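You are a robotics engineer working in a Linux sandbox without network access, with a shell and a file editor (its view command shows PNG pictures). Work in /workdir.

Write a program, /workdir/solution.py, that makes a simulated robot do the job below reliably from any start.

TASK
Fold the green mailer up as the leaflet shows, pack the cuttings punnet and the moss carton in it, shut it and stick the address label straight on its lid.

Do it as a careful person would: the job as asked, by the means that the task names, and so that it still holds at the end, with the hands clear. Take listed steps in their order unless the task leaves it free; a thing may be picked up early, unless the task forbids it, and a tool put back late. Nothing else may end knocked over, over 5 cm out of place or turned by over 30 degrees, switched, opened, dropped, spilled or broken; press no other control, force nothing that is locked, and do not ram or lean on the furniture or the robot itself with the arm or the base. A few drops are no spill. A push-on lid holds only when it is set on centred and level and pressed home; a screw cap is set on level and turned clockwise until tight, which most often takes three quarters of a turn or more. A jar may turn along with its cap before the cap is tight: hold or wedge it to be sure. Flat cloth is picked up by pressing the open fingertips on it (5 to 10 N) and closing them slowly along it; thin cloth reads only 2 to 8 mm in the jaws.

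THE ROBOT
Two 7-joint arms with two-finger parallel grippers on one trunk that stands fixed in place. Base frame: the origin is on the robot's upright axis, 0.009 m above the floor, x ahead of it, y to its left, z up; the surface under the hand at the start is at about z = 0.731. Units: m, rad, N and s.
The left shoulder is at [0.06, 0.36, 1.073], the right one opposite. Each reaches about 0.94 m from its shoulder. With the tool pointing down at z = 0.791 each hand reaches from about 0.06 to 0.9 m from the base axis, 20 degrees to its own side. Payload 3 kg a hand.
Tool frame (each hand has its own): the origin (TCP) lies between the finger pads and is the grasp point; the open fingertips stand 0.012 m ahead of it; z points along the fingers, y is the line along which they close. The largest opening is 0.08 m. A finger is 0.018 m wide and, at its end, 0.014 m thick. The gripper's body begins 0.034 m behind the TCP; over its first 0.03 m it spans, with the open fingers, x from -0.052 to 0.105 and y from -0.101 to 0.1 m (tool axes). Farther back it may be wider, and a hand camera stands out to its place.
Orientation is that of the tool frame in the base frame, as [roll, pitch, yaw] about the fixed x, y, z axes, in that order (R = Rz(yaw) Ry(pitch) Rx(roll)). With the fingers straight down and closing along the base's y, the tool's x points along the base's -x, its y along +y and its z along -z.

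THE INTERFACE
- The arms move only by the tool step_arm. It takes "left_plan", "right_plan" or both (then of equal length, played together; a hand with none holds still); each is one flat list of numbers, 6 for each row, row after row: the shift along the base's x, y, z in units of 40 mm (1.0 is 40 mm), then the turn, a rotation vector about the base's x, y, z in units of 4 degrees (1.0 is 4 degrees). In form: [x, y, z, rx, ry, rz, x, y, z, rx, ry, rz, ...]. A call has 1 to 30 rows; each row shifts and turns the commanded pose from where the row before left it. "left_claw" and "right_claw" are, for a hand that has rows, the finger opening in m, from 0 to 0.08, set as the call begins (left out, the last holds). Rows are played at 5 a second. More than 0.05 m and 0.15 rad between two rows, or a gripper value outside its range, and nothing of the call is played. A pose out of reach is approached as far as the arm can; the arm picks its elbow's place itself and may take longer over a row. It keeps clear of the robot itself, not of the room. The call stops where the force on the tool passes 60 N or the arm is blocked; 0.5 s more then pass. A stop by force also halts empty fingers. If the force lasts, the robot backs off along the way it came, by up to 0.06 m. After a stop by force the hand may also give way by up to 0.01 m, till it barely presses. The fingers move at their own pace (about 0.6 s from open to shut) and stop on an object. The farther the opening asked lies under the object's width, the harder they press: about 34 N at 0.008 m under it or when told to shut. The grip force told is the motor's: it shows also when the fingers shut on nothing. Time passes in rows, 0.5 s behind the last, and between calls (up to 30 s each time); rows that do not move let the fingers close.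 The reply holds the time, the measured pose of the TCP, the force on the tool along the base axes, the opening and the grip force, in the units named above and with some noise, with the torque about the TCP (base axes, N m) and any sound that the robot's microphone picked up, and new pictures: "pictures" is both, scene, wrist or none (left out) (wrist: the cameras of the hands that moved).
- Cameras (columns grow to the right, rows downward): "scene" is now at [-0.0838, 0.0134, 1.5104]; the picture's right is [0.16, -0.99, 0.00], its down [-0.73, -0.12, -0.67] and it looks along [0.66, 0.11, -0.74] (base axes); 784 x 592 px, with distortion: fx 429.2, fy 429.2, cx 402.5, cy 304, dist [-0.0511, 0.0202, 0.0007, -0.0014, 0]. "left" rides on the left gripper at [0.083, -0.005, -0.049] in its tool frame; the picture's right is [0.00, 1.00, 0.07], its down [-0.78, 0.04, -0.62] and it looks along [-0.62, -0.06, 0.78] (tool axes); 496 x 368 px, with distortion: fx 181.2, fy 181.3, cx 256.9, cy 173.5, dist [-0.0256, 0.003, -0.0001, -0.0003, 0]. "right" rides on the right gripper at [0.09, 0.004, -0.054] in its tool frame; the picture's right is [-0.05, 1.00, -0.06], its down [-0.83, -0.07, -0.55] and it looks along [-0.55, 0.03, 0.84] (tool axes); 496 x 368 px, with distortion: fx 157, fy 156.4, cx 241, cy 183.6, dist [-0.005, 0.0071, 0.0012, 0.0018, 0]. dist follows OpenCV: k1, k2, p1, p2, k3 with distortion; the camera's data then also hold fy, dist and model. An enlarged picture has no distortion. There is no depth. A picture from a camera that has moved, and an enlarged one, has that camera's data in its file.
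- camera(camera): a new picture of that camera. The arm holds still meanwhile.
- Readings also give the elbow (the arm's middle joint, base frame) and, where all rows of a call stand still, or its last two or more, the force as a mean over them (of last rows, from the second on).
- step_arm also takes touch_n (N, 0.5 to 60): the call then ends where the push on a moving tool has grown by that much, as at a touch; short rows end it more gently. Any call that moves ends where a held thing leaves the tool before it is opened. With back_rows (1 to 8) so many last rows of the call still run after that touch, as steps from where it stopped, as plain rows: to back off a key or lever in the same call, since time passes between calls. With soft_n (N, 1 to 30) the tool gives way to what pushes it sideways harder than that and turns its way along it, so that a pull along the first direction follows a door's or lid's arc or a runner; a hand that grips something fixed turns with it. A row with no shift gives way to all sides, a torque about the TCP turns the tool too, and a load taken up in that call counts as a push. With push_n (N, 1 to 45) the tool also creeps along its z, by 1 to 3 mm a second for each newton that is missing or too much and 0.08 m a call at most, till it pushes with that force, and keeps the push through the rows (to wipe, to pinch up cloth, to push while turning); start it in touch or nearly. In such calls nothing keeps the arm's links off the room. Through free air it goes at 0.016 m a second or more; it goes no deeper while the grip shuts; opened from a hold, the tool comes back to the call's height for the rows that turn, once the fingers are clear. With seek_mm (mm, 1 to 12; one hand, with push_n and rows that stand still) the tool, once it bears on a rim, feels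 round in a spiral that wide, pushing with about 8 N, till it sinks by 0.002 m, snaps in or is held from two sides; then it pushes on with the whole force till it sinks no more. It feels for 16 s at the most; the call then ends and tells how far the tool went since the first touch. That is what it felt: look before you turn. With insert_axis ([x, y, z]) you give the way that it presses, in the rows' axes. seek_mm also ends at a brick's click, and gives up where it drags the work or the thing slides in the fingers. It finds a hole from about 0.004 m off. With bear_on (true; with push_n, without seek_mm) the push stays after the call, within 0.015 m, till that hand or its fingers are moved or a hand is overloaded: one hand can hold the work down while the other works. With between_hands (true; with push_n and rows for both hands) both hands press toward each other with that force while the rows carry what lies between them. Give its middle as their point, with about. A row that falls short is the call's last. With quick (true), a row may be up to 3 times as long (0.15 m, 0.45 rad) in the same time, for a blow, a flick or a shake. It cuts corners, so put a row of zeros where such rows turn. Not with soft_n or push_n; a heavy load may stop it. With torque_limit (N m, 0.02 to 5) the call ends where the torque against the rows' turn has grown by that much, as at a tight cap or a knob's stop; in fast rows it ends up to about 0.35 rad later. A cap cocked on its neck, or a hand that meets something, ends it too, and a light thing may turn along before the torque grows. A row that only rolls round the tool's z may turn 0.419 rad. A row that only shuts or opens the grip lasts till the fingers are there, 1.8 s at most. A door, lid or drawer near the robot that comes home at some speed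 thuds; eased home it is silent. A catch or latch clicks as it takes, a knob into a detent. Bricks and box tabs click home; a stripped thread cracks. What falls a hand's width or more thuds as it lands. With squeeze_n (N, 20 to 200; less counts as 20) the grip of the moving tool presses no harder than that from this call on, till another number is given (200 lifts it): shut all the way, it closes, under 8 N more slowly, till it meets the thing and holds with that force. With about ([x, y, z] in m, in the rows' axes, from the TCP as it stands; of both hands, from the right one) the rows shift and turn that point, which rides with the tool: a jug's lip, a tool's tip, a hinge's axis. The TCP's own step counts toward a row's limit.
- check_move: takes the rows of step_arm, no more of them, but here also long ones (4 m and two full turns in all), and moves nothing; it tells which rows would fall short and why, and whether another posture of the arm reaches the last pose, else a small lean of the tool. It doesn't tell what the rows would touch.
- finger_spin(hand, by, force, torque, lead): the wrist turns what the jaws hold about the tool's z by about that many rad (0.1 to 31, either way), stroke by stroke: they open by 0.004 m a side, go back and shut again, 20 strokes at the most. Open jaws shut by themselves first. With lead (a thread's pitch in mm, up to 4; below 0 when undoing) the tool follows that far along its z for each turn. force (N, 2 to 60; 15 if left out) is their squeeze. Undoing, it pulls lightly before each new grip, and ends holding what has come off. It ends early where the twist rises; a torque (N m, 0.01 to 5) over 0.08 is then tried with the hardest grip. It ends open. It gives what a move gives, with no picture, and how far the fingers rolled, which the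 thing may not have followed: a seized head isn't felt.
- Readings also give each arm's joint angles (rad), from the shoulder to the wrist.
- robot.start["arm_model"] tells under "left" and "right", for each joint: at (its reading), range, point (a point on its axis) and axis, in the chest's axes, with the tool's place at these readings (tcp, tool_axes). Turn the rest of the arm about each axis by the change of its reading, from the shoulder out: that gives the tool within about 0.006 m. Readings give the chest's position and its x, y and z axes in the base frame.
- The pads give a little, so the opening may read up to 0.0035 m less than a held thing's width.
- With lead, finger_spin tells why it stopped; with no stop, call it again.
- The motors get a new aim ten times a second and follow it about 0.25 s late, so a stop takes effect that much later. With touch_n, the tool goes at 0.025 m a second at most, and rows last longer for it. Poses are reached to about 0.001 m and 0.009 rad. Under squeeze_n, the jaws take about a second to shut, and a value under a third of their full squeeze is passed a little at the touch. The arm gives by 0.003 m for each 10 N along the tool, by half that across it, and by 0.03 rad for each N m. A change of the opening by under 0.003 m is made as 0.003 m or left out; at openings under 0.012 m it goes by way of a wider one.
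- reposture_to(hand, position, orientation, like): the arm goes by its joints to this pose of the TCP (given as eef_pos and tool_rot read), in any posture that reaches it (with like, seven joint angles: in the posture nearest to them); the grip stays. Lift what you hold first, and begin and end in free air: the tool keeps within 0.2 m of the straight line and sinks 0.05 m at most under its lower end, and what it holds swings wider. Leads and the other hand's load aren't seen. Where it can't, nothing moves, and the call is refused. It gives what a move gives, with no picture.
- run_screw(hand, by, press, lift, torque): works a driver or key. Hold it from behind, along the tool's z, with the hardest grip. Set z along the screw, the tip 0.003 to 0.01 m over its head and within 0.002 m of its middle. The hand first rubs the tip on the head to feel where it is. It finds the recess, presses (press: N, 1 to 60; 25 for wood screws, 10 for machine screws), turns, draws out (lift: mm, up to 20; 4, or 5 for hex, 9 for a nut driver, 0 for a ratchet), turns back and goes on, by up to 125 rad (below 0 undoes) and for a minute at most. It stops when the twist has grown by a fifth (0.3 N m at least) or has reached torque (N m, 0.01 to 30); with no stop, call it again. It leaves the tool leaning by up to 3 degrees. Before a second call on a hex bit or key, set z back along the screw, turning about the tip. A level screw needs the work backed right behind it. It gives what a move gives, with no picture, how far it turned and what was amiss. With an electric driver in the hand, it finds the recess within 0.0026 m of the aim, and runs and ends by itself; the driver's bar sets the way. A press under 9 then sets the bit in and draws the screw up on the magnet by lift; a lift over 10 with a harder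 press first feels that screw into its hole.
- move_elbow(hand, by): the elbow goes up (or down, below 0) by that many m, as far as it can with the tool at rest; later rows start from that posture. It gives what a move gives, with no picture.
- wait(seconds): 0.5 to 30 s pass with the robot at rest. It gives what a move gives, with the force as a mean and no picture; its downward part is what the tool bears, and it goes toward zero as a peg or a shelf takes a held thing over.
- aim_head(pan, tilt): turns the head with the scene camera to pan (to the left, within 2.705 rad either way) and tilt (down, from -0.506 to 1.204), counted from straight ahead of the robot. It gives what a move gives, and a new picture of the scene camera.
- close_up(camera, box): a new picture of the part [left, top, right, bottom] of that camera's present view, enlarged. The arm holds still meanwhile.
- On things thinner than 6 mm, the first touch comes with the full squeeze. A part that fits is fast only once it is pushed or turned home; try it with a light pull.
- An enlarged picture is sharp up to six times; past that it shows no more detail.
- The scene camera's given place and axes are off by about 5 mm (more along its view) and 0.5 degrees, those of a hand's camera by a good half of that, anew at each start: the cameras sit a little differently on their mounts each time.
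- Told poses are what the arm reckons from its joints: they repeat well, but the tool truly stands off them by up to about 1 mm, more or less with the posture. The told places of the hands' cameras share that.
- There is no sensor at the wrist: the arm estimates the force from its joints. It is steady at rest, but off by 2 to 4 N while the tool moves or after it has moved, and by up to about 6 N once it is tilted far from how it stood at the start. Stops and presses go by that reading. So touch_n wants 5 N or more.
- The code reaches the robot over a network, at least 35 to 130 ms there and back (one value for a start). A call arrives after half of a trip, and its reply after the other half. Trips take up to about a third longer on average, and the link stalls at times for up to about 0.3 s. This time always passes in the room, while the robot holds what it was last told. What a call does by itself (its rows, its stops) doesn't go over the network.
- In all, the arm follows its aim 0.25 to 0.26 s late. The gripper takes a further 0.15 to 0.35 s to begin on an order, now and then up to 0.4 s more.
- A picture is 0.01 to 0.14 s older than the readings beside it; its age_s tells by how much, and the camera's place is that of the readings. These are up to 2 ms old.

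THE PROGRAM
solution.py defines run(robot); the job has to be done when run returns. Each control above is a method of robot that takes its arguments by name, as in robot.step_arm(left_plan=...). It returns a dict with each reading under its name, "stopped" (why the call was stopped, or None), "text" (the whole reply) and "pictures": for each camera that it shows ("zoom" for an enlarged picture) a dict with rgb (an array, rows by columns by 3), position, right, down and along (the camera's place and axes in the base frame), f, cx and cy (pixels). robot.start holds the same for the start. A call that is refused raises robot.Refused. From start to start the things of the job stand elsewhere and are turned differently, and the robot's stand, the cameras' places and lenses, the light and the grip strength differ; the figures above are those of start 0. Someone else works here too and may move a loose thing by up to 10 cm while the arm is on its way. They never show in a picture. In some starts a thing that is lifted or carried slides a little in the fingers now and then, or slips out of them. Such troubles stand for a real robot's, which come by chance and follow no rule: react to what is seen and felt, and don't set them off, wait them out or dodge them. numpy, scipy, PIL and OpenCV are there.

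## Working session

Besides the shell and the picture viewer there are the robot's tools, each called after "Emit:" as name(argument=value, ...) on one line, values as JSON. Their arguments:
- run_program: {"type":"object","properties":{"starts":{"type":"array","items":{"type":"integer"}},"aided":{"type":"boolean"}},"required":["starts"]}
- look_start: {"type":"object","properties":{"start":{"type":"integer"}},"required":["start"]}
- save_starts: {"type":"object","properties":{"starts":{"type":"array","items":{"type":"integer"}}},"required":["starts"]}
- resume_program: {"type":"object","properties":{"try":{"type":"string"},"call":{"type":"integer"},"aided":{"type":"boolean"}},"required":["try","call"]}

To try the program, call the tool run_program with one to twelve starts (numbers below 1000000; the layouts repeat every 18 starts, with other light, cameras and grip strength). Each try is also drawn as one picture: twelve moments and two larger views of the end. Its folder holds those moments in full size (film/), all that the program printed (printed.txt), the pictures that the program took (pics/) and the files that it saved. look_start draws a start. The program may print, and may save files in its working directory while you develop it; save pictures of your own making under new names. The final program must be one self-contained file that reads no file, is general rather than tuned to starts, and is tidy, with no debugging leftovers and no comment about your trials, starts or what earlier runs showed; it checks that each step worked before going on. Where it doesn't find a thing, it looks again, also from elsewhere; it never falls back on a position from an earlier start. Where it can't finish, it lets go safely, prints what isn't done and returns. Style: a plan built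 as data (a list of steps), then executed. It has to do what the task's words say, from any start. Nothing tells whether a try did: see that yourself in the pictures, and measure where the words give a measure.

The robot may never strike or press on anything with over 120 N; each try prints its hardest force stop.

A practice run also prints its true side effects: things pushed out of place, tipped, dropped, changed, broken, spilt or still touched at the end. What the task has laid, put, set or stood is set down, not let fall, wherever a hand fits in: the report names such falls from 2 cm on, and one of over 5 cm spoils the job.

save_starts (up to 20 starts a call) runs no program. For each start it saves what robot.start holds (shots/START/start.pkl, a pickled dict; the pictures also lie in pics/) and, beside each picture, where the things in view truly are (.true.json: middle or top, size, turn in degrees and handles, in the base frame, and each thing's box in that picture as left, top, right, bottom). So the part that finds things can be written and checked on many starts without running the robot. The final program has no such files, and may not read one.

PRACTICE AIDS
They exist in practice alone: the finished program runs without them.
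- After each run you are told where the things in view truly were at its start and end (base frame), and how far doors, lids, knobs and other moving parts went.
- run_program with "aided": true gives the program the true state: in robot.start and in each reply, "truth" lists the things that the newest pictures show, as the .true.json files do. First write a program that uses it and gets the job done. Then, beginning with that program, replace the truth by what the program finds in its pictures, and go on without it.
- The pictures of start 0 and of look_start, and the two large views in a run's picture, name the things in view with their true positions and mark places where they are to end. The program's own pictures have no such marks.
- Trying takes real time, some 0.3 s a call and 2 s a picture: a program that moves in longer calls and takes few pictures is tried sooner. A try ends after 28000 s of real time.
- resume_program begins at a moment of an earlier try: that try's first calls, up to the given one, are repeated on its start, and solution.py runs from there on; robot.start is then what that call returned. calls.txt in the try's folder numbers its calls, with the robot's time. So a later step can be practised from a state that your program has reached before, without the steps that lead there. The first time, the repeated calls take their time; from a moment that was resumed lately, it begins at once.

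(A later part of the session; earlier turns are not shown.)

Emit:
run_program(starts=[7,8,9,10,11,12,13,14,15,16,17,22], aided=true)

```text
start 7: the program ran to its end; ended at 1029 s after 592 calls; force stops 0; side effects: none; picture: runs/047_start7/film.png
truly, at the start (base frame, m): green mailer middle [0.586, 0.196, 0.749], turned -103.0 degrees; cuttings punnet middle [0.53, -0.154, 0.759], turned -137.0 degrees; green mailer inside top [0.59, 0.195, 0.751], turned -103.0 degrees; moss carton middle [0.512, -0.287, 0.756], turned 88.0 degrees; address label middle [0.639, -0.115, 0.823], turned -100.0 degrees; corner post middle [0.635, -0.453, 0.809], turned -96.0 degrees; green mailer back wall middle [0.667, 0.177, 0.749], turned to -0.0 degrees (shut 90.0, open 0.0); green mailer left back ear middle [0.69, 0.282, 0.749], turned to 0.0 degrees (shut 90.0, open 0.0); green mailer left outer wall middle [0.614, 0.313, 0.749], turned to -0.0 degrees (shut 90.0, open 0.0); green mailer lid middle [0.746, 0.158, 0.749], turned to -0.0 degrees (shut 90.0, open 0.0); clear pane middle [0.5, -0.502, 0.799], turned -87.0 degrees; green mailer left lid wing middle [0.769, 0.256, 0.749], turned to 0.0 degrees (shut 90.0, open 0.0); corner post middle [0.632, -0.487, 0.809], turned -96.0 degrees; clear pane middle [0.471, -0.504, 0.799], turned -87.0 degrees; green mailer left wall top middle [0.622, 0.347, 0.749], turned to -0.0 degrees (shut 90.0, open 0.0); label feeder middle [0.683, -0.123, 0.785], turned -100.0 degrees
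truly, at the end (base frame, m): green mailer middle [0.546, 0.141, 0.749], turned -103.0 degrees; address label middle [0.545, 0.118, 0.812], turned -103.0 degrees; clear pane middle [0.5, -0.502, 0.799], turned -87.0 degrees; clear pane middle [0.471, -0.504, 0.799], turned -87.0 degrees; clear pane middle [0.434, -0.506, 0.799], turned -87.0 degrees; clear pane middle [0.4, -0.508, 0.799], turned -87.0 degrees; corner post middle [0.635, -0.453, 0.809], turned -96.0 degrees; corner post middle [0.632, -0.487, 0.809], turned -96.0 degrees; corner post middle [0.629, -0.52, 0.809], turned -96.0 degrees; corner post middle [0.625, -0.553, 0.809], turned -96.0 degrees; pane holder middle [0.452, -0.505, 0.759], turned -87.0 degrees; green mailer left wall top middle [0.565, 0.224, 0.812], turned to 94.7 degrees (shut 90.0, open 0.0); post holder middle [0.63, -0.503, 0.76], turned -96.0 degrees; green mailer left front ear middle [0.536, 0.23, 0.78], turned to 89.5 degrees (shut 90.0, open 0.0); green mailer left outer wall middle [0.565, 0.227, 0.781], turned to 89.6 degrees (shut 90.0, open 0.0); green mailer left lid wing middle [0.564, 0.213, 0.787], turned to 94.8 degrees (shut 90.0, open 0.0)
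truly, parts that move: green mailer back wall turns from 90 (shut) to 0 (open) degrees: -0 at the start, -0 to 146.3 on the way, 91.1 at the end; green mailer left back ear turns from 90 (shut) to 0 (open) degrees: 0 at the start, -23.4 to 145.5 on the way, 89.5 at the end; green mailer left outer wall turns from 90 (shut) to 0 (open) degrees: -0 at the start, -2.1 to 90.4 on the way, 89.6 at the end; green mailer lid turns from 90 (shut) to 0 (open) degrees: -0 at the start, -89.9 to 91.5 on the way, 91.5 at the end; green mailer left lid wing turns from 90 (shut) to 0 (open) degrees: 0 at the start, 0 to 166.9 on the way, 94.8 at the end; green mailer left wall top turns from 90 (shut) to 0 (open) degrees: -0 at the start, -0.4 to 98.2 on the way, 94.7 at the end; green mailer left front ear turns from 90 (shut) to 0 (open) degrees: -0 at the start, -9.4 to 156.9 on the way, 89.5 at the end; green mailer front wall turns from 90 (shut) to 0 (open) degrees: -0 at the start, -0 to 141 on the way, 89.3 at the end
Could not crease the front and back walls: the back wall stands at 9 degrees
Could not press the label down: the label is not straight
The mailer is folded, packed, shut and labelled.

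start 8: the program ran to its end; ended at 954 s after 556 calls; force stops 0; side effects: none; picture: runs/047_start8/film.png
truly, at the start (base frame, m): green mailer middle [0.573, 0.37, 0.734], turned 31.0 degrees; cuttings punnet middle [0.488, 0.037, 0.743], turned 1.0 degrees; green mailer inside top [0.571, 0.373, 0.735], turned 31.0 degrees; moss carton middle [0.493, -0.136, 0.741], turned 11.0 degrees; address label middle [0.612, 0.047, 0.808], turned -92.0 degrees; label feeder middle [0.657, 0.046, 0.77], turned -92.0 degrees; mailer leaflet middle [0.823, -0.086, 0.874], turned -86.0 degrees; green mailer left back ear middle [0.439, 0.384, 0.734], turned to 0.0 degrees (shut 90.0, open 0.0); green mailer left wall top middle [0.441, 0.29, 0.734], turned to -0.0 degrees (shut 90.0, open 0.0); green mailer left inner wall middle [0.412, 0.272, 0.734], turned to -0.0 degrees (shut 90.0, open 0.0); corner post middle [0.628, -0.305, 0.796], turned -55.0 degrees; green mailer left lid wing middle [0.402, 0.459, 0.734], turned to 0.0 degrees (shut 90.0, open 0.0); green mailer left outer wall middle [0.47, 0.308, 0.734], turned to -0.0 degrees (shut 90.0, open 0.0); corner post middle [0.648, -0.334, 0.796], turned -55.0 degrees; green mailer back wall middle [0.53, 0.441, 0.734], turned to -0.0 degrees (shut 90.0, open 0.0); green mailer left front ear middle [0.523, 0.244, 0.734], turned to -0.0 degrees (shut 90.0, open 0.0)
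truly, at the end (base frame, m): green mailer middle [0.487, 0.217, 0.734], turned -83.0 degrees; address label middle [0.488, 0.198, 0.796], turned -83.0 degrees; clear pane middle [0.481, -0.434, 0.785], turned -80.0 degrees; clear pane middle [0.515, -0.428, 0.785], turned -80.0 degrees; clear pane middle [0.553, -0.422, 0.785], turned -80.0 degrees; clear pane middle [0.583, -0.417, 0.785], turned -80.0 degrees; green mailer left wall top middle [0.476, 0.301, 0.797], turned to 94.7 degrees (shut 90.0, open 0.0); light switch rocker middle [0.857, 0.432, 1.185], turned to 7.0 degrees (shut -7.0, open 7.0); corner post middle [0.648, -0.334, 0.796], turned -55.0 degrees; corner post middle [0.668, -0.362, 0.796], turned -55.0 degrees; corner post middle [0.628, -0.305, 0.796], turned -55.0 degrees; green mailer left lid wing middle [0.479, 0.29, 0.772], turned to 97.5 degrees (shut 90.0, open 0.0); pane holder middle [0.534, -0.425, 0.744], turned -80.0 degrees; green mailer left outer wall middle [0.476, 0.305, 0.766], turned to 89.6 degrees (shut 90.0, open 0.0); corner post middle [0.687, -0.39, 0.796], turned -55.0 degrees; green mailer left inner wall middle [0.477, 0.298, 0.766], turned to 84.6 degrees (shut 90.0, open 0.0)
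truly, parts that move: green mailer left back ear turns from 90 (shut) to 0 (open) degrees: 0 at the start, -23.4 to 150.1 on the way, 89.5 at the end; green mailer left wall top turns from 90 (shut) to 0 (open) degrees: -0 at the start, -0.4 to 99.2 on the way, 94.7 at the end; green mailer left inner wall turns from 90 (shut) to 0 (open) degrees: -0 at the start, -0 to 109.9 on the way, 84.6 at the end; green mailer left lid wing turns from 90 (shut) to 0 (open) degrees: 0 at the start, 0 to 164.2 on the way, 97.5 at the end; green mailer left outer wall turns from 90 (shut) to 0 (open) degrees: -0 at the start, -2 to 90.4 on the way, 89.6 at the end; green mailer back wall turns from 90 (shut) to 0 (open) degrees: -0 at the start, -0 to 146.3 on the way, 91.1 at the end; green mailer left front ear turns from 90 (shut) to 0 (open) degrees: -0 at the start, -11.6 to 155.6 on the way, 89.5 at the end; light switch rocker turns from -7 (shut) to 7 (open) degrees: 7 at the start, 7 to 7 on the way, 7 at the end
The mailer is folded, packed, shut and labelled.

start 9: the program ran to its end; ended at 999 s after 595 calls; force stops 0; side effects: none; picture: runs/047_start9/film.png
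truly, at the start (base frame, m): green mailer middle [0.603, 0.159, 0.744], turned 151.0 degrees; cuttings punnet middle [0.427, -0.384, 0.753], turned 6.0 degrees; green mailer inside top [0.601, 0.156, 0.745], turned 151.0 degrees; moss carton middle [0.389, -0.173, 0.75], turned 57.0 degrees; address label middle [0.472, -0.237, 0.818], turned -121.0 degrees; label feeder middle [0.51, -0.26, 0.78], turned -121.0 degrees; green mailer back wall middle [0.562, 0.087, 0.744], turned to -0.0 degrees (shut 90.0, open 0.0); green mailer left outer wall middle [0.708, 0.101, 0.744], turned to -0.0 degrees (shut 90.0, open 0.0); green mailer left back ear middle [0.657, 0.036, 0.744], turned to 0.0 degrees (shut 90.0, open 0.0); green mailer front wall middle [0.643, 0.232, 0.744], turned to 0.0 degrees (shut 90.0, open 0.0); green mailer left wall top middle [0.738, 0.084, 0.744], turned to -0.0 degrees (shut 90.0, open 0.0); green mailer left front ear middle [0.736, 0.179, 0.744], turned to -0.0 degrees (shut 90.0, open 0.0); green mailer left inner wall middle [0.768, 0.068, 0.744], turned to -0.0 degrees (shut 90.0, open 0.0); green mailer lid middle [0.523, 0.015, 0.744], turned to -0.0 degrees (shut 90.0, open 0.0); green mailer right outer wall middle [0.498, 0.218, 0.744], turned to -0.0 degrees (shut 90.0, open 0.0); green mailer right back ear middle [0.469, 0.14, 0.744], turned to 0.0 degrees (shut 90.0, open 0.0)
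truly, at the end (base frame, m): green mailer middle [0.438, 0.141, 0.744], turned -89.0 degrees; address label middle [0.437, 0.121, 0.806], turned -90.0 degrees; corner post middle [0.546, -0.58, 0.808], turned -94.0 degrees; mailer leaflet middle [0.698, -0.364, 0.884], turned -94.0 degrees; clear pane middle [0.448, -0.567, 0.797], turned -66.0 degrees; clear pane middle [0.419, -0.58, 0.797], turned -66.0 degrees; corner post middle [0.544, -0.616, 0.808], turned -94.0 degrees; clear pane middle [0.383, -0.596, 0.797], turned -66.0 degrees; corner post middle [0.541, -0.652, 0.808], turned -94.0 degrees; label feeder middle [0.51, -0.26, 0.78], turned -121.0 degrees; green mailer left wall top middle [0.437, 0.226, 0.807], turned to 94.8 degrees (shut 90.0, open 0.0); clear pane middle [0.35, -0.611, 0.797], turned -66.0 degrees; corner post middle [0.539, -0.687, 0.808], turned -94.0 degrees; pane holder middle [0.401, -0.588, 0.754], turned -66.0 degrees; green mailer left outer wall middle [0.437, 0.229, 0.776], turned to 89.6 degrees (shut 90.0, open 0.0); green mailer left lid wing middle [0.438, 0.214, 0.782], turned to 99.1 degrees (shut 90.0, open 0.0)
truly, parts that move: green mailer back wall turns from 90 (shut) to 0 (open) degrees: -0 at the start, -0 to 146.3 on the way, 91.1 at the end; green mailer left outer wall turns from 90 (shut) to 0 (open) degrees: -0 at the start, -2 to 90.4 on the way, 89.6 at the end; green mailer left back ear turns from 90 (shut) to 0 (open) degrees: 0 at the start, -23.2 to 152 on the way, 89.5 at the end; green mailer front wall turns from 90 (shut) to 0 (open) degrees: 0 at the start, 0 to 144.7 on the way, 89.3 at the end; green mailer left wall top turns from 90 (shut) to 0 (open) degrees: -0 at the start, -0.3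 to 99.6 on the way, 94.8 at the end; green mailer left front ear turns from 90 (shut) to 0 (open) degrees: -0 at the start, -18.4 to 152.2 on the way, 89.4 at the end; green mailer left inner wall turns from 90 (shut) to 0 (open) degrees: -0 at the start, -0 to 101 on the way, 84.6 at the end; green mailer lid turns from 90 (shut) to 0 (open) degrees: -0 at the start, -88 to 91.5 on the way, 91.5 at the end
Could not pack the punnet: stopped in row 25 (right hand): the held thing left the tool; the commanded pose is now the measured one
The mailer is folded, packed, shut and labelled.

start 10: the program ran to its end; ended at 1022 s after 608 calls; force stops 1, the hardest at 60 N; side effects: none; picture: runs/047_start10/film.png
truly, at the start (base frame, m): green mailer middle [0.5, 0.23, 0.735], turned -94.0 degrees; cuttings punnet middle [0.517, -0.144, 0.745], turned -30.0 degrees; green mailer inside top [0.504, 0.23, 0.737], turned -94.0 degrees; moss carton middle [0.69, -0.217, 0.742], turned 16.0 degrees; address label middle [0.58, -0.035, 0.809], turned -79.0 degrees; green mailer left outer wall middle [0.508, 0.35, 0.735], turned to -0.0 degrees (shut 90.0, open 0.0); green mailer left wall top middle [0.51, 0.385, 0.735], turned to -0.0 degrees (shut 90.0, open 0.0); green mailer left back ear middle [0.588, 0.332, 0.735], turned to 0.0 degrees (shut 90.0, open 0.0); green mailer left inner wall middle [0.512, 0.418, 0.735], turned to -0.0 degrees (shut 90.0, open 0.0); green mailer left front ear middle [0.425, 0.343, 0.735], turned to -0.0 degrees (shut 90.0, open 0.0); green mailer back wall middle [0.583, 0.225, 0.735], turned to -0.0 degrees (shut 90.0, open 0.0); green mailer left lid wing middle [0.67, 0.319, 0.735], turned to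 0.0 degrees (shut 90.0, open 0.0); green mailer front wall middle [0.417, 0.235, 0.735], turned to 0.0 degrees (shut 90.0, open 0.0); green mailer lid middle [0.664, 0.219, 0.735], turned to -0.0 degrees (shut 90.0, open 0.0); light switch rocker middle [0.798, 0.425, 1.187], turned to 7.0 degrees (shut -7.0, open 7.0); label feeder middle [0.624, -0.026, 0.771], turned -79.0 degrees
truly, at the end (base frame, m): green mailer middle [0.468, 0.216, 0.735], turned -77.0 degrees; address label middle [0.473, 0.197, 0.798], turned -77.0 degrees; light switch rocker middle [0.798, 0.425, 1.187], turned to 7.0 degrees (shut -7.0, open 7.0); clear pane middle [0.539, -0.453, 0.788], turned -62.0 degrees; clear pane middle [0.571, -0.437, 0.788], turned -62.0 degrees; clear pane middle [0.605, -0.418, 0.788], turned -62.0 degrees; green mailer left wall top middle [0.448, 0.298, 0.798], turned to 94.8 degrees (shut 90.0, open 0.0); clear pane middle [0.633, -0.403, 0.788], turned -62.0 degrees; green mailer left lid wing middle [0.452, 0.288, 0.773], turned to 97.5 degrees (shut 90.0, open 0.0); green mailer left outer wall middle [0.447, 0.302, 0.767], turned to 89.6 degrees (shut 90.0, open 0.0); green mailer left inner wall middle [0.449, 0.295, 0.767], turned to 84.6 degrees (shut 90.0, open 0.0); pane holder middle [0.588, -0.427, 0.746], turned -62.0 degrees; green mailer left front ear middle [0.419, 0.292, 0.766], turned to 89.4 degrees (shut 90.0, open 0.0); green mailer lid middle [0.468, 0.216, 0.796], turned to 91.5 degrees (shut 90.0, open 0.0); green mailer back wall middle [0.517, 0.227, 0.767], turned to 91.1 degrees (shut 90.0, open 0.0); corner post middle [0.753, -0.364, 0.799], turned -67.0 degrees
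truly, parts that move: green mailer left outer wall turns from 90 (shut) to 0 (open) degrees: -0 at the start, -2 to 90.4 on the way, 89.6 at the end; green mailer left wall top turns from 90 (shut) to 0 (open) degrees: -0 at the start, -0.5 to 99 on the way, 94.8 at the end; green mailer left back ear turns from 90 (shut) to 0 (open) degrees: 0 at the start, -23.4 to 150.5 on the way, 89.5 at the end; green mailer left inner wall turns from 90 (shut) to 0 (open) degrees: -0 at the start, -0 to 99.6 on the way, 84.6 at the end; green mailer left front ear turns from 90 (shut) to 0 (open) degrees: -0 at the start, -11.8 to 156.1 on the way, 89.4 at the end; green mailer back wall turns from 90 (shut) to 0 (open) degrees: -0 at the start, -0 to 146.4 on the way, 91.1 at the end; green mailer left lid wing turns from 90 (shut) to 0 (open) degrees: 0 at the start, 0 to 165.4 on the way, 97.5 at the end; green mailer front wall turns from 90 (shut) to 0 (open) degrees: 0 at the start, 0 to 142.2 on the way, 89.3 at the end
Could not make room at the punnet: the right hand felt nothing under it
Could not crease the front and back walls: stopped in row 10 (left hand): the force on the tool passed its limit at 60 N (the readings are from after the stop); the commanded pose is now the measured one
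The mailer is folded, packed, shut and labelled.

start 11: the program ran to its end; ended at 922 s after 524 calls; force stops 0; side effects: none; picture: runs/047_start11/film.png
truly, at the start (base frame, m): green mailer middle [0.526, 0.129, 0.74], turned -50.0 degrees; cuttings punnet middle [0.477, -0.307, 0.75], turned 91.0 degrees; green mailer inside top [0.529, 0.132, 0.742], turned -50.0 degrees; moss carton middle [0.442, -0.07, 0.747], turned -162.0 degrees; address label middle [0.545, -0.132, 0.814], turned -110.0 degrees; mailer leaflet middle [0.732, -0.276, 0.88], turned -101.0 degrees; label feeder middle [0.587, -0.147, 0.776], turned -110.0 degrees; green mailer left lid wing middle [0.588, 0.311, 0.74], turned to 0.0 degrees (shut 90.0, open 0.0); green mailer lid middle [0.652, 0.235, 0.74], turned to -0.0 degrees (shut 90.0, open 0.0); green mailer tuck flap middle [0.712, 0.285, 0.74], turned to -0.0 degrees (shut 90.0, open 0.0); green mailer left back ear middle [0.52, 0.264, 0.74], turned to 0.0 degrees (shut 90.0, open 0.0); light switch rocker middle [0.894, 0.218, 1.191], turned to 7.0 degrees (shut -7.0, open 7.0); green mailer back wall middle [0.59, 0.183, 0.74], turned to -0.0 degrees (shut 90.0, open 0.0); green mailer right inner wall middle [0.648, -0.015, 0.74], turned to -0.0 degrees (shut 90.0, open 0.0); green mailer right front ear middle [0.533, -0.006, 0.74], turned to -0.0 degrees (shut 90.0, open 0.0); green mailer right wall top middle [0.626, 0.011, 0.74], turned to -0.0 degrees (shut 90.0, open 0.0)
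truly, at the end (base frame, m): green mailer middle [0.495, 0.196, 0.74], turned -97.0 degrees; address label middle [0.495, 0.176, 0.803], turned -97.0 degrees; corner post middle [0.468, -0.478, 0.8], turned -64.0 degrees; corner post middle [0.482, -0.508, 0.8], turned -64.0 degrees; corner post middle [0.497, -0.538, 0.8], turned -64.0 degrees; corner post middle [0.511, -0.568, 0.8], turned -64.0 degrees; clear pane middle [0.413, -0.522, 0.79], turned -60.0 degrees; green mailer left wall top middle [0.506, 0.281, 0.803], turned to 94.8 degrees (shut 90.0, open 0.0); clear pane middle [0.384, -0.539, 0.79], turned -60.0 degrees; post holder middle [0.49, -0.523, 0.751], turned -64.0 degrees; clear pane middle [0.352, -0.557, 0.79], turned -60.0 degrees; green mailer left outer wall middle [0.507, 0.284, 0.772], turned to 89.6 degrees (shut 90.0, open 0.0); green mailer left lid wing middle [0.506, 0.269, 0.778], turned to 98.2 degrees (shut 90.0, open 0.0); green mailer left front ear middle [0.477, 0.284, 0.77], turned to 89.4 degrees (shut 90.0, open 0.0); green mailer left inner wall middle [0.506, 0.277, 0.772], turned to 84.5 degrees (shut 90.0, open 0.0); mailer leaflet middle [0.732, -0.276, 0.88], turned -101.0 degrees
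truly, parts that move: green mailer left lid wing turns from 90 (shut) to 0 (open) degrees: 0 at the start, 0 to 164.6 on the way, 98.2 at the end; green mailer lid turns from 90 (shut) to 0 (open) degrees: -0 at the start, -86.3 to 91.5 on the way, 91.5 at the end; green mailer tuck flap turns from 90 (shut) to 0 (open) degrees: -0 at the start, -0 to 115.6 on the way, 88.1 at the end; green mailer left back ear turns from 90 (shut) to 0 (open) degrees: 0 at the start, -23 to 151.7 on the way, 89.5 at the end; light switch rocker turns from -7 (shut) to 7 (open) degrees: 7 at the start, 7 to 7 on the way, 7 at the end; green mailer back wall turns from 90 (shut) to 0 (open) degrees: -0 at the start, -0 to 146.3 on the way, 91.1 at the end; green mailer right inner wall turns from 90 (shut) to 0 (open) degrees: -0 at the start, -0 to 110.3 on the way, 90.2 at the end; green mailer right front ear turns from 90 (shut) to 0 (open) degrees: -0 at the start, -11.9 to 150.4 on the way, 89.4 at the end
The mailer is folded, packed, shut and labelled.

start 12: the program ran to its end; ended at 923 s after 543 calls; force stops 0; side effects: none; picture: runs/047_start12/film.png
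truly, at the start (base frame, m): green mailer middle [0.545, 0.142, 0.74], turned 19.0 degrees; cuttings punnet middle [0.349, -0.137, 0.75], turned -64.0 degrees; green mailer inside top [0.544, 0.146, 0.742], turned 19.0 degrees; moss carton middle [0.497, -0.303, 0.747], turned 22.0 degrees; address label middle [0.483, -0.06, 0.814], turned -102.0 degrees; green mailer right back ear middle [0.619, 0.254, 0.74], turned to 0.0 degrees (shut 90.0, open 0.0); green mailer right lid wing middle [0.585, 0.33, 0.74], turned to 0.0 degrees (shut 90.0, open 0.0); mailer leaflet middle [0.684, -0.268, 0.88], turned -97.0 degrees; light switch rocker middle [0.827, 0.205, 1.191], turned to 7.0 degrees (shut -7.0, open 7.0); green mailer right outer wall middle [0.658, 0.182, 0.74], turned to -0.0 degrees (shut 90.0, open 0.0); green mailer right wall top middle [0.691, 0.193, 0.74], turned to -0.0 degrees (shut 90.0, open 0.0); green mailer back wall middle [0.517, 0.22, 0.74], turned to -0.0 degrees (shut 90.0, open 0.0); green mailer right inner wall middle [0.723, 0.204, 0.74], turned to -0.0 degrees (shut 90.0, open 0.0); green mailer lid middle [0.491, 0.297, 0.74], turned to -0.0 degrees (shut 90.0, open 0.0); green mailer tuck flap middle [0.465, 0.37, 0.74], turned to -0.0 degrees (shut 90.0, open 0.0); green mailer right front ear middle [0.674, 0.101, 0.74], turned to -0.0 degrees (shut 90.0, open 0.0)
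truly, at the end (base frame, m): green mailer middle [0.472, 0.226, 0.74], turned -98.0 degrees; address label middle [0.468, 0.207, 0.802], turned -98.0 degrees; corner post middle [0.513, -0.529, 0.807], turned -89.0 degrees; corner post middle [0.514, -0.566, 0.807], turned -89.0 degrees; clear pane middle [0.434, -0.522, 0.795], turned -76.0 degrees; green mailer left wall top middle [0.483, 0.311, 0.803], turned to 94.7 degrees (shut 90.0, open 0.0); clear pane middle [0.398, -0.531, 0.795], turned -76.0 degrees; corner post middle [0.514, -0.603, 0.807], turned -89.0 degrees; clear pane middle [0.362, -0.54, 0.795], turned -76.0 degrees; green mailer left lid wing middle [0.483, 0.299, 0.778], turned to 98.4 degrees (shut 90.0, open 0.0); green mailer left outer wall middle [0.484, 0.314, 0.772], turned to 89.6 degrees (shut 90.0, open 0.0); green mailer left inner wall middle [0.483, 0.307, 0.772], turned to 84.6 degrees (shut 90.0, open 0.0); green mailer left front ear middle [0.454, 0.315, 0.77], turned to 89.4 degrees (shut 90.0, open 0.0); corner post middle [0.515, -0.64, 0.807], turned -89.0 degrees; mailer leaflet middle [0.684, -0.268, 0.88], turned -97.0 degrees; green mailer lid middle [0.472, 0.226, 0.801], turned to 91.5 degrees (shut 90.0, open 0.0)
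truly, parts that move: green mailer right back ear turns from 90 (shut) to 0 (open) degrees: 0 at the start, -24 to 156.1 on the way, 89.4 at the end; green mailer right lid wing turns from 90 (shut) to 0 (open) degrees: 0 at the start, 0 to 166.8 on the way, 98.1 at the end; light switch rocker turns from -7 (shut) to 7 (open) degrees: 7 at the start, 7 to 7 on the way, 7 at the end; green mailer right outer wall turns from 90 (shut) to 0 (open) degrees: -0 at the start, -2 to 90.5 on the way, 89.6 at the end; green mailer right wall top turns from 90 (shut) to 0 (open) degrees: -0 at the start, -0.4 to 93.9 on the way, 91.7 at the end; green mailer back wall turns from 90 (shut) to 0 (open) degrees: -0 at the start, -0 to 146.5 on the way, 91.1 at the end; green mailer right inner wall turns from 90 (shut) to 0 (open) degrees: -0 at the start, -0 to 109.7 on the way, 87.7 at the end; green mailer lid turns from 90 (shut) to 0 (open) degrees: -0 at the start, -87.2 to 91.5 on the way, 91.5 at the end
The mailer is folded, packed, shut and labelled.

start 13: the program ran to its end; ended at 904 s after 544 calls; force stops 0; side effects: none; picture: runs/047_start13/film.png
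truly, at the start (base frame, m): green mailer middle [0.552, 0.223, 0.736], turned -63.0 degrees; cuttings punnet middle [0.489, -0.305, 0.745], turned 80.0 degrees; green mailer inside top [0.555, 0.225, 0.737], turned -63.0 degrees; moss carton middle [0.484, -0.133, 0.742], turned -157.0 degrees; address label middle [0.601, -0.139, 0.809], turned -72.0 degrees; green mailer left outer wall middle [0.498, 0.33, 0.736], turned to -0.0 degrees (shut 90.0, open 0.0); green mailer left back ear middle [0.576, 0.356, 0.736], turned to 0.0 degrees (shut 90.0, open 0.0); green mailer left wall top middle [0.482, 0.361, 0.736], turned to -0.0 degrees (shut 90.0, open 0.0); mailer leaflet middle [0.81, -0.274, 0.876], turned -91.0 degrees; green mailer left front ear middle [0.431, 0.282, 0.736], turned to -0.0 degrees (shut 90.0, open 0.0); green mailer left inner wall middle [0.467, 0.391, 0.736], turned to -0.0 degrees (shut 90.0, open 0.0); green mailer back wall middle [0.626, 0.26, 0.736], turned to -0.0 degrees (shut 90.0, open 0.0); green mailer front wall middle [0.478, 0.186, 0.736], turned to 0.0 degrees (shut 90.0, open 0.0); green mailer left lid wing middle [0.653, 0.386, 0.736], turned to 0.0 degrees (shut 90.0, open 0.0); green mailer lid middle [0.699, 0.297, 0.736], turned to -0.0 degrees (shut 90.0, open 0.0); corner post middle [0.661, -0.478, 0.803], turned -97.0 degrees
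truly, at the end (base frame, m): green mailer middle [0.497, 0.188, 0.736], turned -90.0 degrees; address label middle [0.499, 0.168, 0.798], turned -90.0 degrees; clear pane middle [0.538, -0.578, 0.791], turned -79.0 degrees; clear pane middle [0.505, -0.585, 0.791], turned -79.0 degrees; corner post middle [0.661, -0.478, 0.803], turned -97.0 degrees; green mailer left wall top middle [0.498, 0.273, 0.798], turned to 94.8 degrees (shut 90.0, open 0.0); clear pane middle [0.468, -0.593, 0.791], turned -79.0 degrees; corner post middle [0.656, -0.515, 0.803], turned -97.0 degrees; corner post middle [0.652, -0.552, 0.803], turned -97.0 degrees; clear pane middle [0.427, -0.601, 0.791], turned -79.0 degrees; corner post middle [0.647, -0.589, 0.803], turned -97.0 degrees; green mailer left outer wall middle [0.498, 0.276, 0.767], turned to 89.6 degrees (shut 90.0, open 0.0); green mailer left lid wing middle [0.499, 0.262, 0.773], turned to 98.0 degrees (shut 90.0, open 0.0); green mailer left inner wall middle [0.498, 0.269, 0.767], turned to 84.6 degrees (shut 90.0, open 0.0); green mailer left front ear middle [0.468, 0.273, 0.766], turned to 89.4 degrees (shut 90.0, open 0.0); pane holder middle [0.485, -0.589, 0.747], turned -79.0 degrees
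truly, parts that move: green mailer left outer wall turns from 90 (shut) to 0 (open) degrees: -0 at the start, -2 to 90.4 on the way, 89.6 at the end; green mailer left back ear turns from 90 (shut) to 0 (open) degrees: 0 at the start, -23.5 to 149.5 on the way, 89.5 at the end; green mailer left wall top turns from 90 (shut) to 0 (open) degrees: -0 at the start, -0.4 to 99.4 on the way, 94.8 at the end; green mailer left front ear turns from 90 (shut) to 0 (open) degrees: -0 at the start, -8.6 to 156.5 on the way, 89.4 at the end; green mailer left inner wall turns from 90 (shut) to 0 (open) degrees: -0 at the start, -0 to 101.7 on the way, 84.6 at the end; green mailer back wall turns from 90 (shut) to 0 (open) degrees: -0 at the start, -0 to 146.5 on the way, 91.1 at the end; green mailer front wall turns from 90 (shut) to 0 (open) degrees: 0 at the start, 0 to 140.6 on the way, 89.3 at the end; green mailer left lid wing turns from 90 (shut) to 0 (open) degrees: 0 at the start, 0 to 164.3 on the way, 98 at the end
Could not crease the front and back walls: the back wall stands at 10 degrees
The mailer is folded, packed, shut and labelled.

start 14: the program ran to its end; ended at 864 s after 509 calls; force stops 0; side effects: none; picture: runs/047_start14/film.png
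truly, at the start (base frame, m): green mailer middle [0.447, 0.318, 0.749], turned -45.0 degrees; cuttings punnet middle [0.58, -0.101, 0.758], turned -164.0 degrees; green mailer inside top [0.45, 0.321, 0.75], turned -45.0 degrees; moss carton middle [0.454, 0.01, 0.756], turned 116.0 degrees; address label middle [0.554, 0.048, 0.823], turned -90.0 degrees; mailer leaflet middle [0.815, -0.022, 0.889], turned -81.0 degrees; green mailer back wall middle [0.505, 0.377, 0.749], turned to -0.0 degrees (shut 90.0, open 0.0); label feeder middle [0.599, 0.048, 0.785], turned -90.0 degrees; green mailer front wall middle [0.389, 0.259, 0.749], turned to 0.0 degrees (shut 90.0, open 0.0); green mailer left outer wall middle [0.361, 0.403, 0.749], turned to -0.0 degrees (shut 90.0, open 0.0); green mailer right outer wall middle [0.532, 0.234, 0.749], turned to -0.0 degrees (shut 90.0, open 0.0); green mailer left back ear middle [0.428, 0.452, 0.749], turned to 0.0 degrees (shut 90.0, open 0.0); green mailer right back ear middle [0.581, 0.301, 0.749], turned to 0.0 degrees (shut 90.0, open 0.0); green mailer left front ear middle [0.313, 0.336, 0.749], turned to -0.0 degrees (shut 90.0, open 0.0); green mailer right front ear middle [0.466, 0.185, 0.749], turned to -0.0 degrees (shut 90.0, open 0.0); green mailer lid middle [0.562, 0.435, 0.749], turned to -0.0 degrees (shut 90.0, open 0.0)
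truly, at the end (base frame, m): green mailer middle [0.44, 0.226, 0.749], turned -84.0 degrees; cuttings punnet middle [0.447, 0.225, 0.762], turned -86.0 degrees; green mailer inside top [0.444, 0.226, 0.751], turned -84.0 degrees; moss carton middle [0.447, 0.052, 0.756], turned 101.0 degrees; address label middle [0.554, 0.048, 0.823], turned -90.0 degrees; green mailer left lid wing middle [0.51, 0.306, 0.86], turned to 98.5 degrees (shut 90.0, open 0.0); green mailer tuck flap middle [0.564, 0.238, 0.899], turned to 66.8 degrees (shut 90.0, open 0.0); clear pane middle [0.562, -0.346, 0.803], turned -115.0 degrees; clear pane middle [0.53, -0.331, 0.803], turned -115.0 degrees; green mailer left wall top middle [0.431, 0.31, 0.812], turned to 94.9 degrees (shut 90.0, open 0.0); clear pane middle [0.599, -0.363, 0.803], turned -115.0 degrees; green mailer lid middle [0.531, 0.235, 0.842], turned to -52.2 degrees (shut 90.0, open 0.0); clear pane middle [0.628, -0.376, 0.803], turned -115.0 degrees; green mailer left outer wall middle [0.431, 0.314, 0.781], turned to 89.6 degrees (shut 90.0, open 0.0); green mailer left inner wall middle [0.432, 0.307, 0.781], turned to 84.4 degrees (shut 90.0, open 0.0); pane holder middle [0.581, -0.355, 0.76], turned -115.0 degrees
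truly, parts that move: green mailer back wall turns from 90 (shut) to 0 (open) degrees: -0 at the start, -0 to 146 on the way, 89.3 at the end; green mailer front wall turns from 90 (shut) to 0 (open) degrees: 0 at the start, 0 to 141.5 on the way, 89.7 at the end; green mailer left outer wall turns from 90 (shut) to 0 (open) degrees: -0 at the start, -2 to 90.4 on the way, 89.6 at the end; green mailer right outer wall turns from 90 (shut) to 0 (open) degrees: -0 at the start, -2 to 90.4 on the way, 89.6 at the end; green mailer left back ear turns from 90 (shut) to 0 (open) degrees: 0 at the start, -21.4 to 149.2 on the way, 89.4 at the end; green mailer right back ear turns from 90 (shut) to 0 (open) degrees: 0 at the start, -21.4 to 155.7 on the way, 89.4 at the end; green mailer left front ear turns from 90 (shut) to 0 (open) degrees: -0 at the start, -10.3 to 155.8 on the way, 89.4 at the end; green mailer right front ear turns from 90 (shut) to 0 (open) degrees: -0 at the start, -10.3 to 151.1 on the way, 89.4 at the end
Could not pack the carton: stopped in row 6 (right hand): the held thing left the tool; the commanded pose is now the measured one
Could not pack the carton: the fingers came down on something
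Could not pack the carton: the fingers came down on something
Not done: pack the carton, shut the lid, set the box clear, stick the label on, press the label down.

start 15: the program ran to its end; ended at 963 s after 571 calls; force stops 0; side effects: none; picture: runs/047_start15/film.png
truly, at the start (base frame, m): green mailer middle [0.499, 0.314, 0.749], turned -103.0 degrees; cuttings punnet middle [0.578, -0.192, 0.759], turned 44.0 degrees; green mailer inside top [0.502, 0.313, 0.751], turned -103.0 degrees; moss carton middle [0.424, -0.246, 0.756], turned 100.0 degrees; address label middle [0.457, -0.006, 0.823], turned -102.0 degrees; mailer leaflet middle [0.751, -0.178, 0.889], turned -84.0 degrees; label feeder middle [0.501, -0.015, 0.785], turned -102.0 degrees; green mailer front wall middle [0.418, 0.333, 0.749], turned to 0.0 degrees (shut 90.0, open 0.0); green mailer right outer wall middle [0.471, 0.197, 0.749], turned to -0.0 degrees (shut 90.0, open 0.0); green mailer back wall middle [0.58, 0.296, 0.749], turned to -0.0 degrees (shut 90.0, open 0.0); green mailer right front ear middle [0.395, 0.228, 0.749], turned to -0.0 degrees (shut 90.0, open 0.0); green mailer right back ear middle [0.554, 0.191, 0.749], turned to 0.0 degrees (shut 90.0, open 0.0); green mailer right wall top middle [0.464, 0.163, 0.749], turned to -0.0 degrees (shut 90.0, open 0.0); green mailer left outer wall middle [0.526, 0.431, 0.749], turned to -0.0 degrees (shut 90.0, open 0.0); green mailer left front ear middle [0.443, 0.437, 0.749], turned to -0.0 degrees (shut 90.0, open 0.0); green mailer right inner wall middle [0.456, 0.13, 0.749], turned to -0.0 degrees (shut 90.0, open 0.0)
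truly, at the end (base frame, m): green mailer middle [0.476, 0.23, 0.749], turned -94.0 degrees; address label middle [0.473, 0.209, 0.811], turned -94.0 degrees; light switch rocker middle [0.79, 0.362, 1.2], turned to 7.0 degrees (shut -7.0, open 7.0); clear pane middle [0.533, -0.456, 0.802], turned -58.0 degrees; clear pane middle [0.502, -0.475, 0.802], turned -58.0 degrees; corner post middle [0.593, -0.432, 0.813], turned -60.0 degrees; clear pane middle [0.472, -0.494, 0.802], turned -58.0 degrees; corner post middle [0.611, -0.462, 0.813], turned -60.0 degrees; clear pane middle [0.438, -0.515, 0.802], turned -58.0 degrees; green mailer left wall top middle [0.482, 0.315, 0.812], turned to 94.7 degrees (shut 90.0, open 0.0); corner post middle [0.629, -0.493, 0.813], turned -60.0 degrees; corner post middle [0.647, -0.524, 0.813], turned -60.0 degrees; green mailer left lid wing middle [0.483, 0.303, 0.787], turned to 97.0 degrees (shut 90.0, open 0.0); green mailer left outer wall middle [0.482, 0.318, 0.781], turned to 89.6 degrees (shut 90.0, open 0.0); green mailer left inner wall middle [0.482, 0.311, 0.781], turned to 84.6 degrees (shut 90.0, open 0.0); pane holder middle [0.485, -0.485, 0.76], turned -58.0 degrees
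truly, parts that move: green mailer front wall turns from 90 (shut) to 0 (open) degrees: 0 at the start, 0 to 140.5 on the way, 89.2 at the end; green mailer right outer wall turns from 90 (shut) to 0 (open) degrees: -0 at the start, -2.1 to 90.4 on the way, 89.6 at the end; green mailer back wall turns from 90 (shut) to 0 (open) degrees: -0 at the start, -0 to 147.6 on the way, 91.2 at the end; green mailer right front ear turns from 90 (shut) to 0 (open) degrees: -0 at the start, -8.3 to 148.2 on the way, 89.4 at the end; green mailer right back ear turns from 90 (shut) to 0 (open) degrees: 0 at the start, -27.7 to 155.6 on the way, 89.4 at the end; green mailer right wall top turns from 90 (shut) to 0 (open) degrees: -0 at the start, -6.7 to 97.4 on the way, 87.7 at the end; green mailer left outer wall turns from 90 (shut) to 0 (open) degrees: -0 at the start, -2 to 90.4 on the way, 89.6 at the end; green mailer left front ear turns from 90 (shut) to 0 (open) degrees: -0 at the start, -8.3 to 152.7 on the way, 89.4 at the end
Could not crease the front and back walls: the back wall stands at 9 degrees
The mailer is folded, packed, shut and labelled.

start 16: the program ran to its end; ended at 1011 s after 604 calls; force stops 0; side effects: none; picture: runs/047_start16/film.png
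truly, at the start (base frame, m): green mailer middle [0.567, 0.184, 0.741], turned -114.0 degrees; cuttings punnet middle [0.538, -0.175, 0.75], turned 27.0 degrees; green mailer inside top [0.571, 0.183, 0.742], turned -114.0 degrees; moss carton middle [0.483, -0.404, 0.748], turned -122.0 degrees; address label middle [0.566, -0.281, 0.815], turned -89.0 degrees; green mailer front wall middle [0.492, 0.218, 0.741], turned to 0.0 degrees (shut 90.0, open 0.0); green mailer right front ear middle [0.449, 0.12, 0.741], turned to -0.0 degrees (shut 90.0, open 0.0); label feeder middle [0.611, -0.281, 0.777], turned -89.0 degrees; green mailer left front ear middle [0.538, 0.316, 0.741], turned to -0.0 degrees (shut 90.0, open 0.0); green mailer right outer wall middle [0.518, 0.075, 0.741], turned to -0.0 degrees (shut 90.0, open 0.0); green mailer back wall middle [0.643, 0.15, 0.741], turned to -0.0 degrees (shut 90.0, open 0.0); green mailer left outer wall middle [0.617, 0.294, 0.741], turned to -0.0 degrees (shut 90.0, open 0.0); green mailer right wall top middle [0.503, 0.043, 0.741], turned to -0.0 degrees (shut 90.0, open 0.0); green mailer right back ear middle [0.597, 0.053, 0.741], turned to 0.0 degrees (shut 90.0, open 0.0); green mailer left wall top middle [0.631, 0.325, 0.741], turned to -0.0 degrees (shut 90.0, open 0.0); green mailer left back ear middle [0.686, 0.249, 0.741], turned to 0.0 degrees (shut 90.0, open 0.0)
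truly, at the end (base frame, m): green mailer middle [0.53, 0.129, 0.741], turned -91.0 degrees; address label middle [0.53, 0.112, 0.803], turned -92.0 degrees; corner post middle [0.608, -0.566, 0.808], turned -59.0 degrees; corner post middle [0.627, -0.598, 0.808], turned -59.0 degrees; clear pane middle [0.479, -0.644, 0.796], turned -97.0 degrees; clear pane middle [0.438, -0.639, 0.796], turned -97.0 degrees; clear pane middle [0.516, -0.648, 0.796], turned -97.0 degrees; clear pane middle [0.553, -0.653, 0.796], turned -97.0 degrees; green mailer left wall top middle [0.532, 0.214, 0.804], turned to 94.8 degrees (shut 90.0, open 0.0); label feeder middle [0.611, -0.281, 0.777], turned -89.0 degrees; corner post middle [0.647, -0.63, 0.808], turned -59.0 degrees; mailer leaflet middle [0.775, -0.332, 0.881], turned -94.0 degrees; green mailer left outer wall middle [0.532, 0.218, 0.773], turned to 89.6 degrees (shut 90.0, open 0.0); green mailer left front ear middle [0.503, 0.215, 0.771], turned to 89.4 degrees (shut 90.0, open 0.0); green mailer left lid wing middle [0.533, 0.204, 0.779], turned to 96.4 degrees (shut 90.0, open 0.0); corner post middle [0.666, -0.662, 0.808], turned -59.0 degrees
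truly, parts that move: green mailer front wall turns from 90 (shut) to 0 (open) degrees: 0 at the start, 0 to 141.9 on the way, 89.4 at the end; green mailer right front ear turns from 90 (shut) to 0 (open) degrees: -0 at the start, -11.4 to 149.8 on the way, 89.4 at the end; green mailer left front ear turns from 90 (shut) to 0 (open) degrees: -0 at the start, -11.4 to 153.9 on the way, 89.4 at the end; green mailer right outer wall turns from 90 (shut) to 0 (open) degrees: -0 at the start, -2.8 to 90.4 on the way, 89.6 at the end; green mailer back wall turns from 90 (shut) to 0 (open) degrees: -0 at the start, -0 to 145.7 on the way, 91 at the end; green mailer left outer wall turns from 90 (shut) to 0 (open) degrees: -0 at the start, -2 to 90.4 on the way, 89.6 at the end; green mailer right wall top turns from 90 (shut) to 0 (open) degrees: -0 at the start, -7.4 to 89.7 on the way, 89 at the end; green mailer right back ear turns from 90 (shut) to 0 (open) degrees: 0 at the start, -21.7 to 155.7 on the way, 89.4 at the end
Could not crease the front and back walls: the back wall stands at 11 degrees
Could not pack the punnet: stopped in row 13 (right hand): the held thing left the tool; the commanded pose is now the measured one
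The mailer is folded, packed, shut and labelled.

start 17: the program ran to its end; ended at 901 s after 550 calls; force stops 0; side effects: none; picture: runs/047_start17/film.png
truly, at the start (base frame, m): green mailer middle [0.569, 0.121, 0.734], turned -100.0 degrees; cuttings punnet middle [0.615, -0.349, 0.743], turned 86.0 degrees; green mailer inside top [0.573, 0.12, 0.735], turned -100.0 degrees; moss carton middle [0.45, -0.209, 0.741], turned 132.0 degrees; address label middle [0.579, -0.179, 0.807], turned -94.0 degrees; label feeder middle [0.624, -0.182, 0.77], turned -94.0 degrees; green mailer back wall middle [0.651, 0.107, 0.734], turned to -0.0 degrees (shut 90.0, open 0.0); green mailer left back ear middle [0.668, 0.213, 0.734], turned to 0.0 degrees (shut 90.0, open 0.0); green mailer right inner wall middle [0.538, -0.065, 0.734], turned to -0.0 degrees (shut 90.0, open 0.0); green mailer left outer wall middle [0.589, 0.239, 0.734], turned to -0.0 degrees (shut 90.0, open 0.0); mailer leaflet middle [0.786, -0.317, 0.874], turned -92.0 degrees; clear pane middle [0.439, -0.535, 0.789], turned -123.0 degrees; green mailer front wall middle [0.488, 0.135, 0.734], turned to 0.0 degrees (shut 90.0, open 0.0); green mailer lid middle [0.732, 0.094, 0.734], turned to -0.0 degrees (shut 90.0, open 0.0); green mailer right back ear middle [0.632, 0.001, 0.734], turned to 0.0 degrees (shut 90.0, open 0.0); green mailer left wall top middle [0.595, 0.274, 0.734], turned to -0.0 degrees (shut 90.0, open 0.0)
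truly, at the end (base frame, m): green mailer middle [0.479, 0.147, 0.734], turned -89.0 degrees; address label middle [0.477, 0.131, 0.796], turned -88.0 degrees; clear pane middle [0.439, -0.535, 0.789], turned -123.0 degrees; clear pane middle [0.473, -0.558, 0.789], turned -123.0 degrees; clear pane middle [0.505, -0.578, 0.789], turned -123.0 degrees; clear pane middle [0.536, -0.598, 0.789], turned -123.0 degrees; corner post middle [0.633, -0.583, 0.8], turned -94.0 degrees; green mailer left wall top middle [0.477, 0.232, 0.796], turned to 94.8 degrees (shut 90.0, open 0.0); corner post middle [0.631, -0.62, 0.8], turned -94.0 degrees; pane holder middle [0.487, -0.567, 0.745], turned -123.0 degrees; green mailer left outer wall middle [0.477, 0.236, 0.765], turned to 89.6 degrees (shut 90.0, open 0.0); corner post middle [0.629, -0.658, 0.8], turned -94.0 degrees; green mailer left lid wing middle [0.479, 0.221, 0.771], turned to 97.8 degrees (shut 90.0, open 0.0); green mailer left inner wall middle [0.477, 0.229, 0.765], turned to 84.5 degrees (shut 90.0, open 0.0); green mailer left front ear middle [0.447, 0.232, 0.764], turned to 89.4 degrees (shut 90.0, open 0.0); mailer leaflet middle [0.786, -0.317, 0.874], turned -92.0 degrees
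truly, parts that move: green mailer back wall turns from 90 (shut) to 0 (open) degrees: -0 at the start, -0 to 145.3 on the way, 91.2 at the end; green mailer left back ear turns from 90 (shut) to 0 (open) degrees: 0 at the start, -20.5 to 150.3 on the way, 89.5 at the end; green mailer right inner wall turns from 90 (shut) to 0 (open) degrees: -0 at the start, -0 to 105 on the way, 87.9 at the end; green mailer left outer wall turns from 90 (shut) to 0 (open) degrees: -0 at the start, -2 to 90.4 on the way, 89.6 at the end; green mailer front wall turns from 90 (shut) to 0 (open) degrees: 0 at the start, 0 to 142.2 on the way, 89.2 at the end; green mailer lid turns from 90 (shut) to 0 (open) degrees: -0 at the start, -87.3 to 91.5 on the way, 91.5 at the end; green mailer right back ear turns from 90 (shut) to 0 (open) degrees: 0 at the start, -20.5 to 155 on the way, 89.4 at the end; green mailer left wall top turns from 90 (shut) to 0 (open) degrees: -0 at the start, -0.4 to 99.5 on the way, 94.8 at the end
The mailer is folded, packed, shut and labelled.

start 22: the program ran to its end; ended at 621 s after 377 calls; force stops 0; side effects: none; picture: runs/047_start22/film.png
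truly, at the start (base frame, m): green mailer middle [0.574, 0.393, 0.744], turned -55.0 degrees; cuttings punnet middle [0.711, -0.023, 0.754], turned -146.0 degrees; green mailer inside top [0.578, 0.396, 0.746], turned -55.0 degrees; moss carton middle [0.586, 0.096, 0.751], turned 122.0 degrees; address label middle [0.687, 0.115, 0.818], turned -53.0 degrees; green mailer left front ear middle [0.446, 0.434, 0.744], turned to -0.0 degrees (shut 90.0, open 0.0); clear pane middle [0.642, -0.272, 0.795], turned -75.0 degrees; green mailer front wall middle [0.507, 0.346, 0.744], turned to 0.0 degrees (shut 90.0, open 0.0); clear pane middle [0.675, -0.263, 0.795], turned -75.0 degrees; green mailer left outer wall middle [0.505, 0.492, 0.744], turned to -0.0 degrees (shut 90.0, open 0.0); green mailer left wall top middle [0.485, 0.52, 0.744], turned to -0.0 degrees (shut 90.0, open 0.0); label feeder middle [0.723, 0.142, 0.78], turned -53.0 degrees; clear pane middle [0.711, -0.253, 0.795], turned -75.0 degrees; green mailer left inner wall middle [0.466, 0.548, 0.744], turned to -0.0 degrees (shut 90.0, open 0.0); clear pane middle [0.741, -0.245, 0.795], turned -75.0 degrees; pane holder middle [0.693, -0.258, 0.754], turned -75.0 degrees
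truly, at the end (base frame, m): green mailer middle [0.496, 0.395, 0.744], turned -71.0 degrees; cuttings punnet middle [0.711, -0.023, 0.754], turned -146.0 degrees; green mailer inside top [0.5, 0.396, 0.746], turned -71.0 degrees; moss carton middle [0.549, 0.06, 0.751], turned 127.0 degrees; address label middle [0.687, 0.115, 0.818], turned -53.0 degrees; green mailer tuck flap middle [0.545, 0.412, 0.935], turned to 0.8 degrees (shut 90.0, open 0.0); label feeder middle [0.723, 0.142, 0.78], turned -53.0 degrees; green mailer right lid wing middle [0.577, 0.317, 0.857], turned to 0.0 degrees (shut 90.0, open 0.0); green mailer left lid wing middle [0.499, 0.474, 0.857], turned to 97.9 degrees (shut 90.0, open 0.0); green mailer lid middle [0.545, 0.412, 0.857], turned to -0.7 degrees (shut 90.0, open 0.0); green mailer right wall top middle [0.523, 0.314, 0.807], turned to 90.8 degrees (shut 90.0, open 0.0); mailer leaflet middle [0.924, 0.066, 0.884], turned -76.0 degrees; green mailer right outer wall middle [0.524, 0.311, 0.776], turned to 89.6 degrees (shut 90.0, open 0.0); green mailer right inner wall middle [0.522, 0.318, 0.776], turned to 88.6 degrees (shut 90.0, open 0.0); green mailer right front ear middle [0.496, 0.305, 0.774], turned to 89.4 degrees (shut 90.0, open 0.0); green mailer left wall top middle [0.468, 0.475, 0.807], turned to 94.9 degrees (shut 90.0, open 0.0)
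truly, parts that move: green mailer left front ear turns from 90 (shut) to 0 (open) degrees: -0 at the start, -12.1 to 159.8 on the way, 89.4 at the end; green mailer front wall turns from 90 (shut) to 0 (open) degrees: 0 at the start, 0 to 142.3 on the way, 89.9 at the end; green mailer left outer wall turns from 90 (shut) to 0 (open) degrees: -0 at the start, -2 to 90.4 on the way, 89.6 at the end; green mailer left wall top turns from 90 (shut) to 0 (open) degrees: -0 at the start, -0.4 to 98.8 on the way, 94.9 at the end; green mailer left inner wall turns from 90 (shut) to 0 (open) degrees: -0 at the start, -0 to 110.2 on the way, 84.4 at the end; green mailer left back ear turns from 90 (shut) to 0 (open) degrees: 0 at the start, -23.3 to 148.9 on the way, 89.4 at the end; light switch rocker turns from -7 (shut) to 7 (open) degrees: 7 at the start, 7 to 7 on the way, 7 at the end; green mailer back wall turns from 90 (shut) to 0 (open) degrees: -0 at the start, -0 to 146.3 on the way, 90.1 at the end
Could not fold the right wing: a pose is out of reach for the right hand
The right hand is hindered: a pose is out of reach for the right hand
The right hand is hindered: a pose is out of reach for the right hand
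Could not fold the right wing: a pose is out of reach for the right hand
The right hand is hindered: a pose is out of reach for the right hand
The right hand is hindered: a pose is out of reach for the right hand
Could not fold the right wing: a pose is out of reach for the right hand
The right hand is hindered: a pose is out of reach for the right hand
The right hand is hindered: a pose is out of reach for the right hand
Not done: fold the right wing, draw the box near, fold the tuck flap, pack the punnet, pack the carton, shut the lid, set the box clear, stick the label on, press the label down.
```

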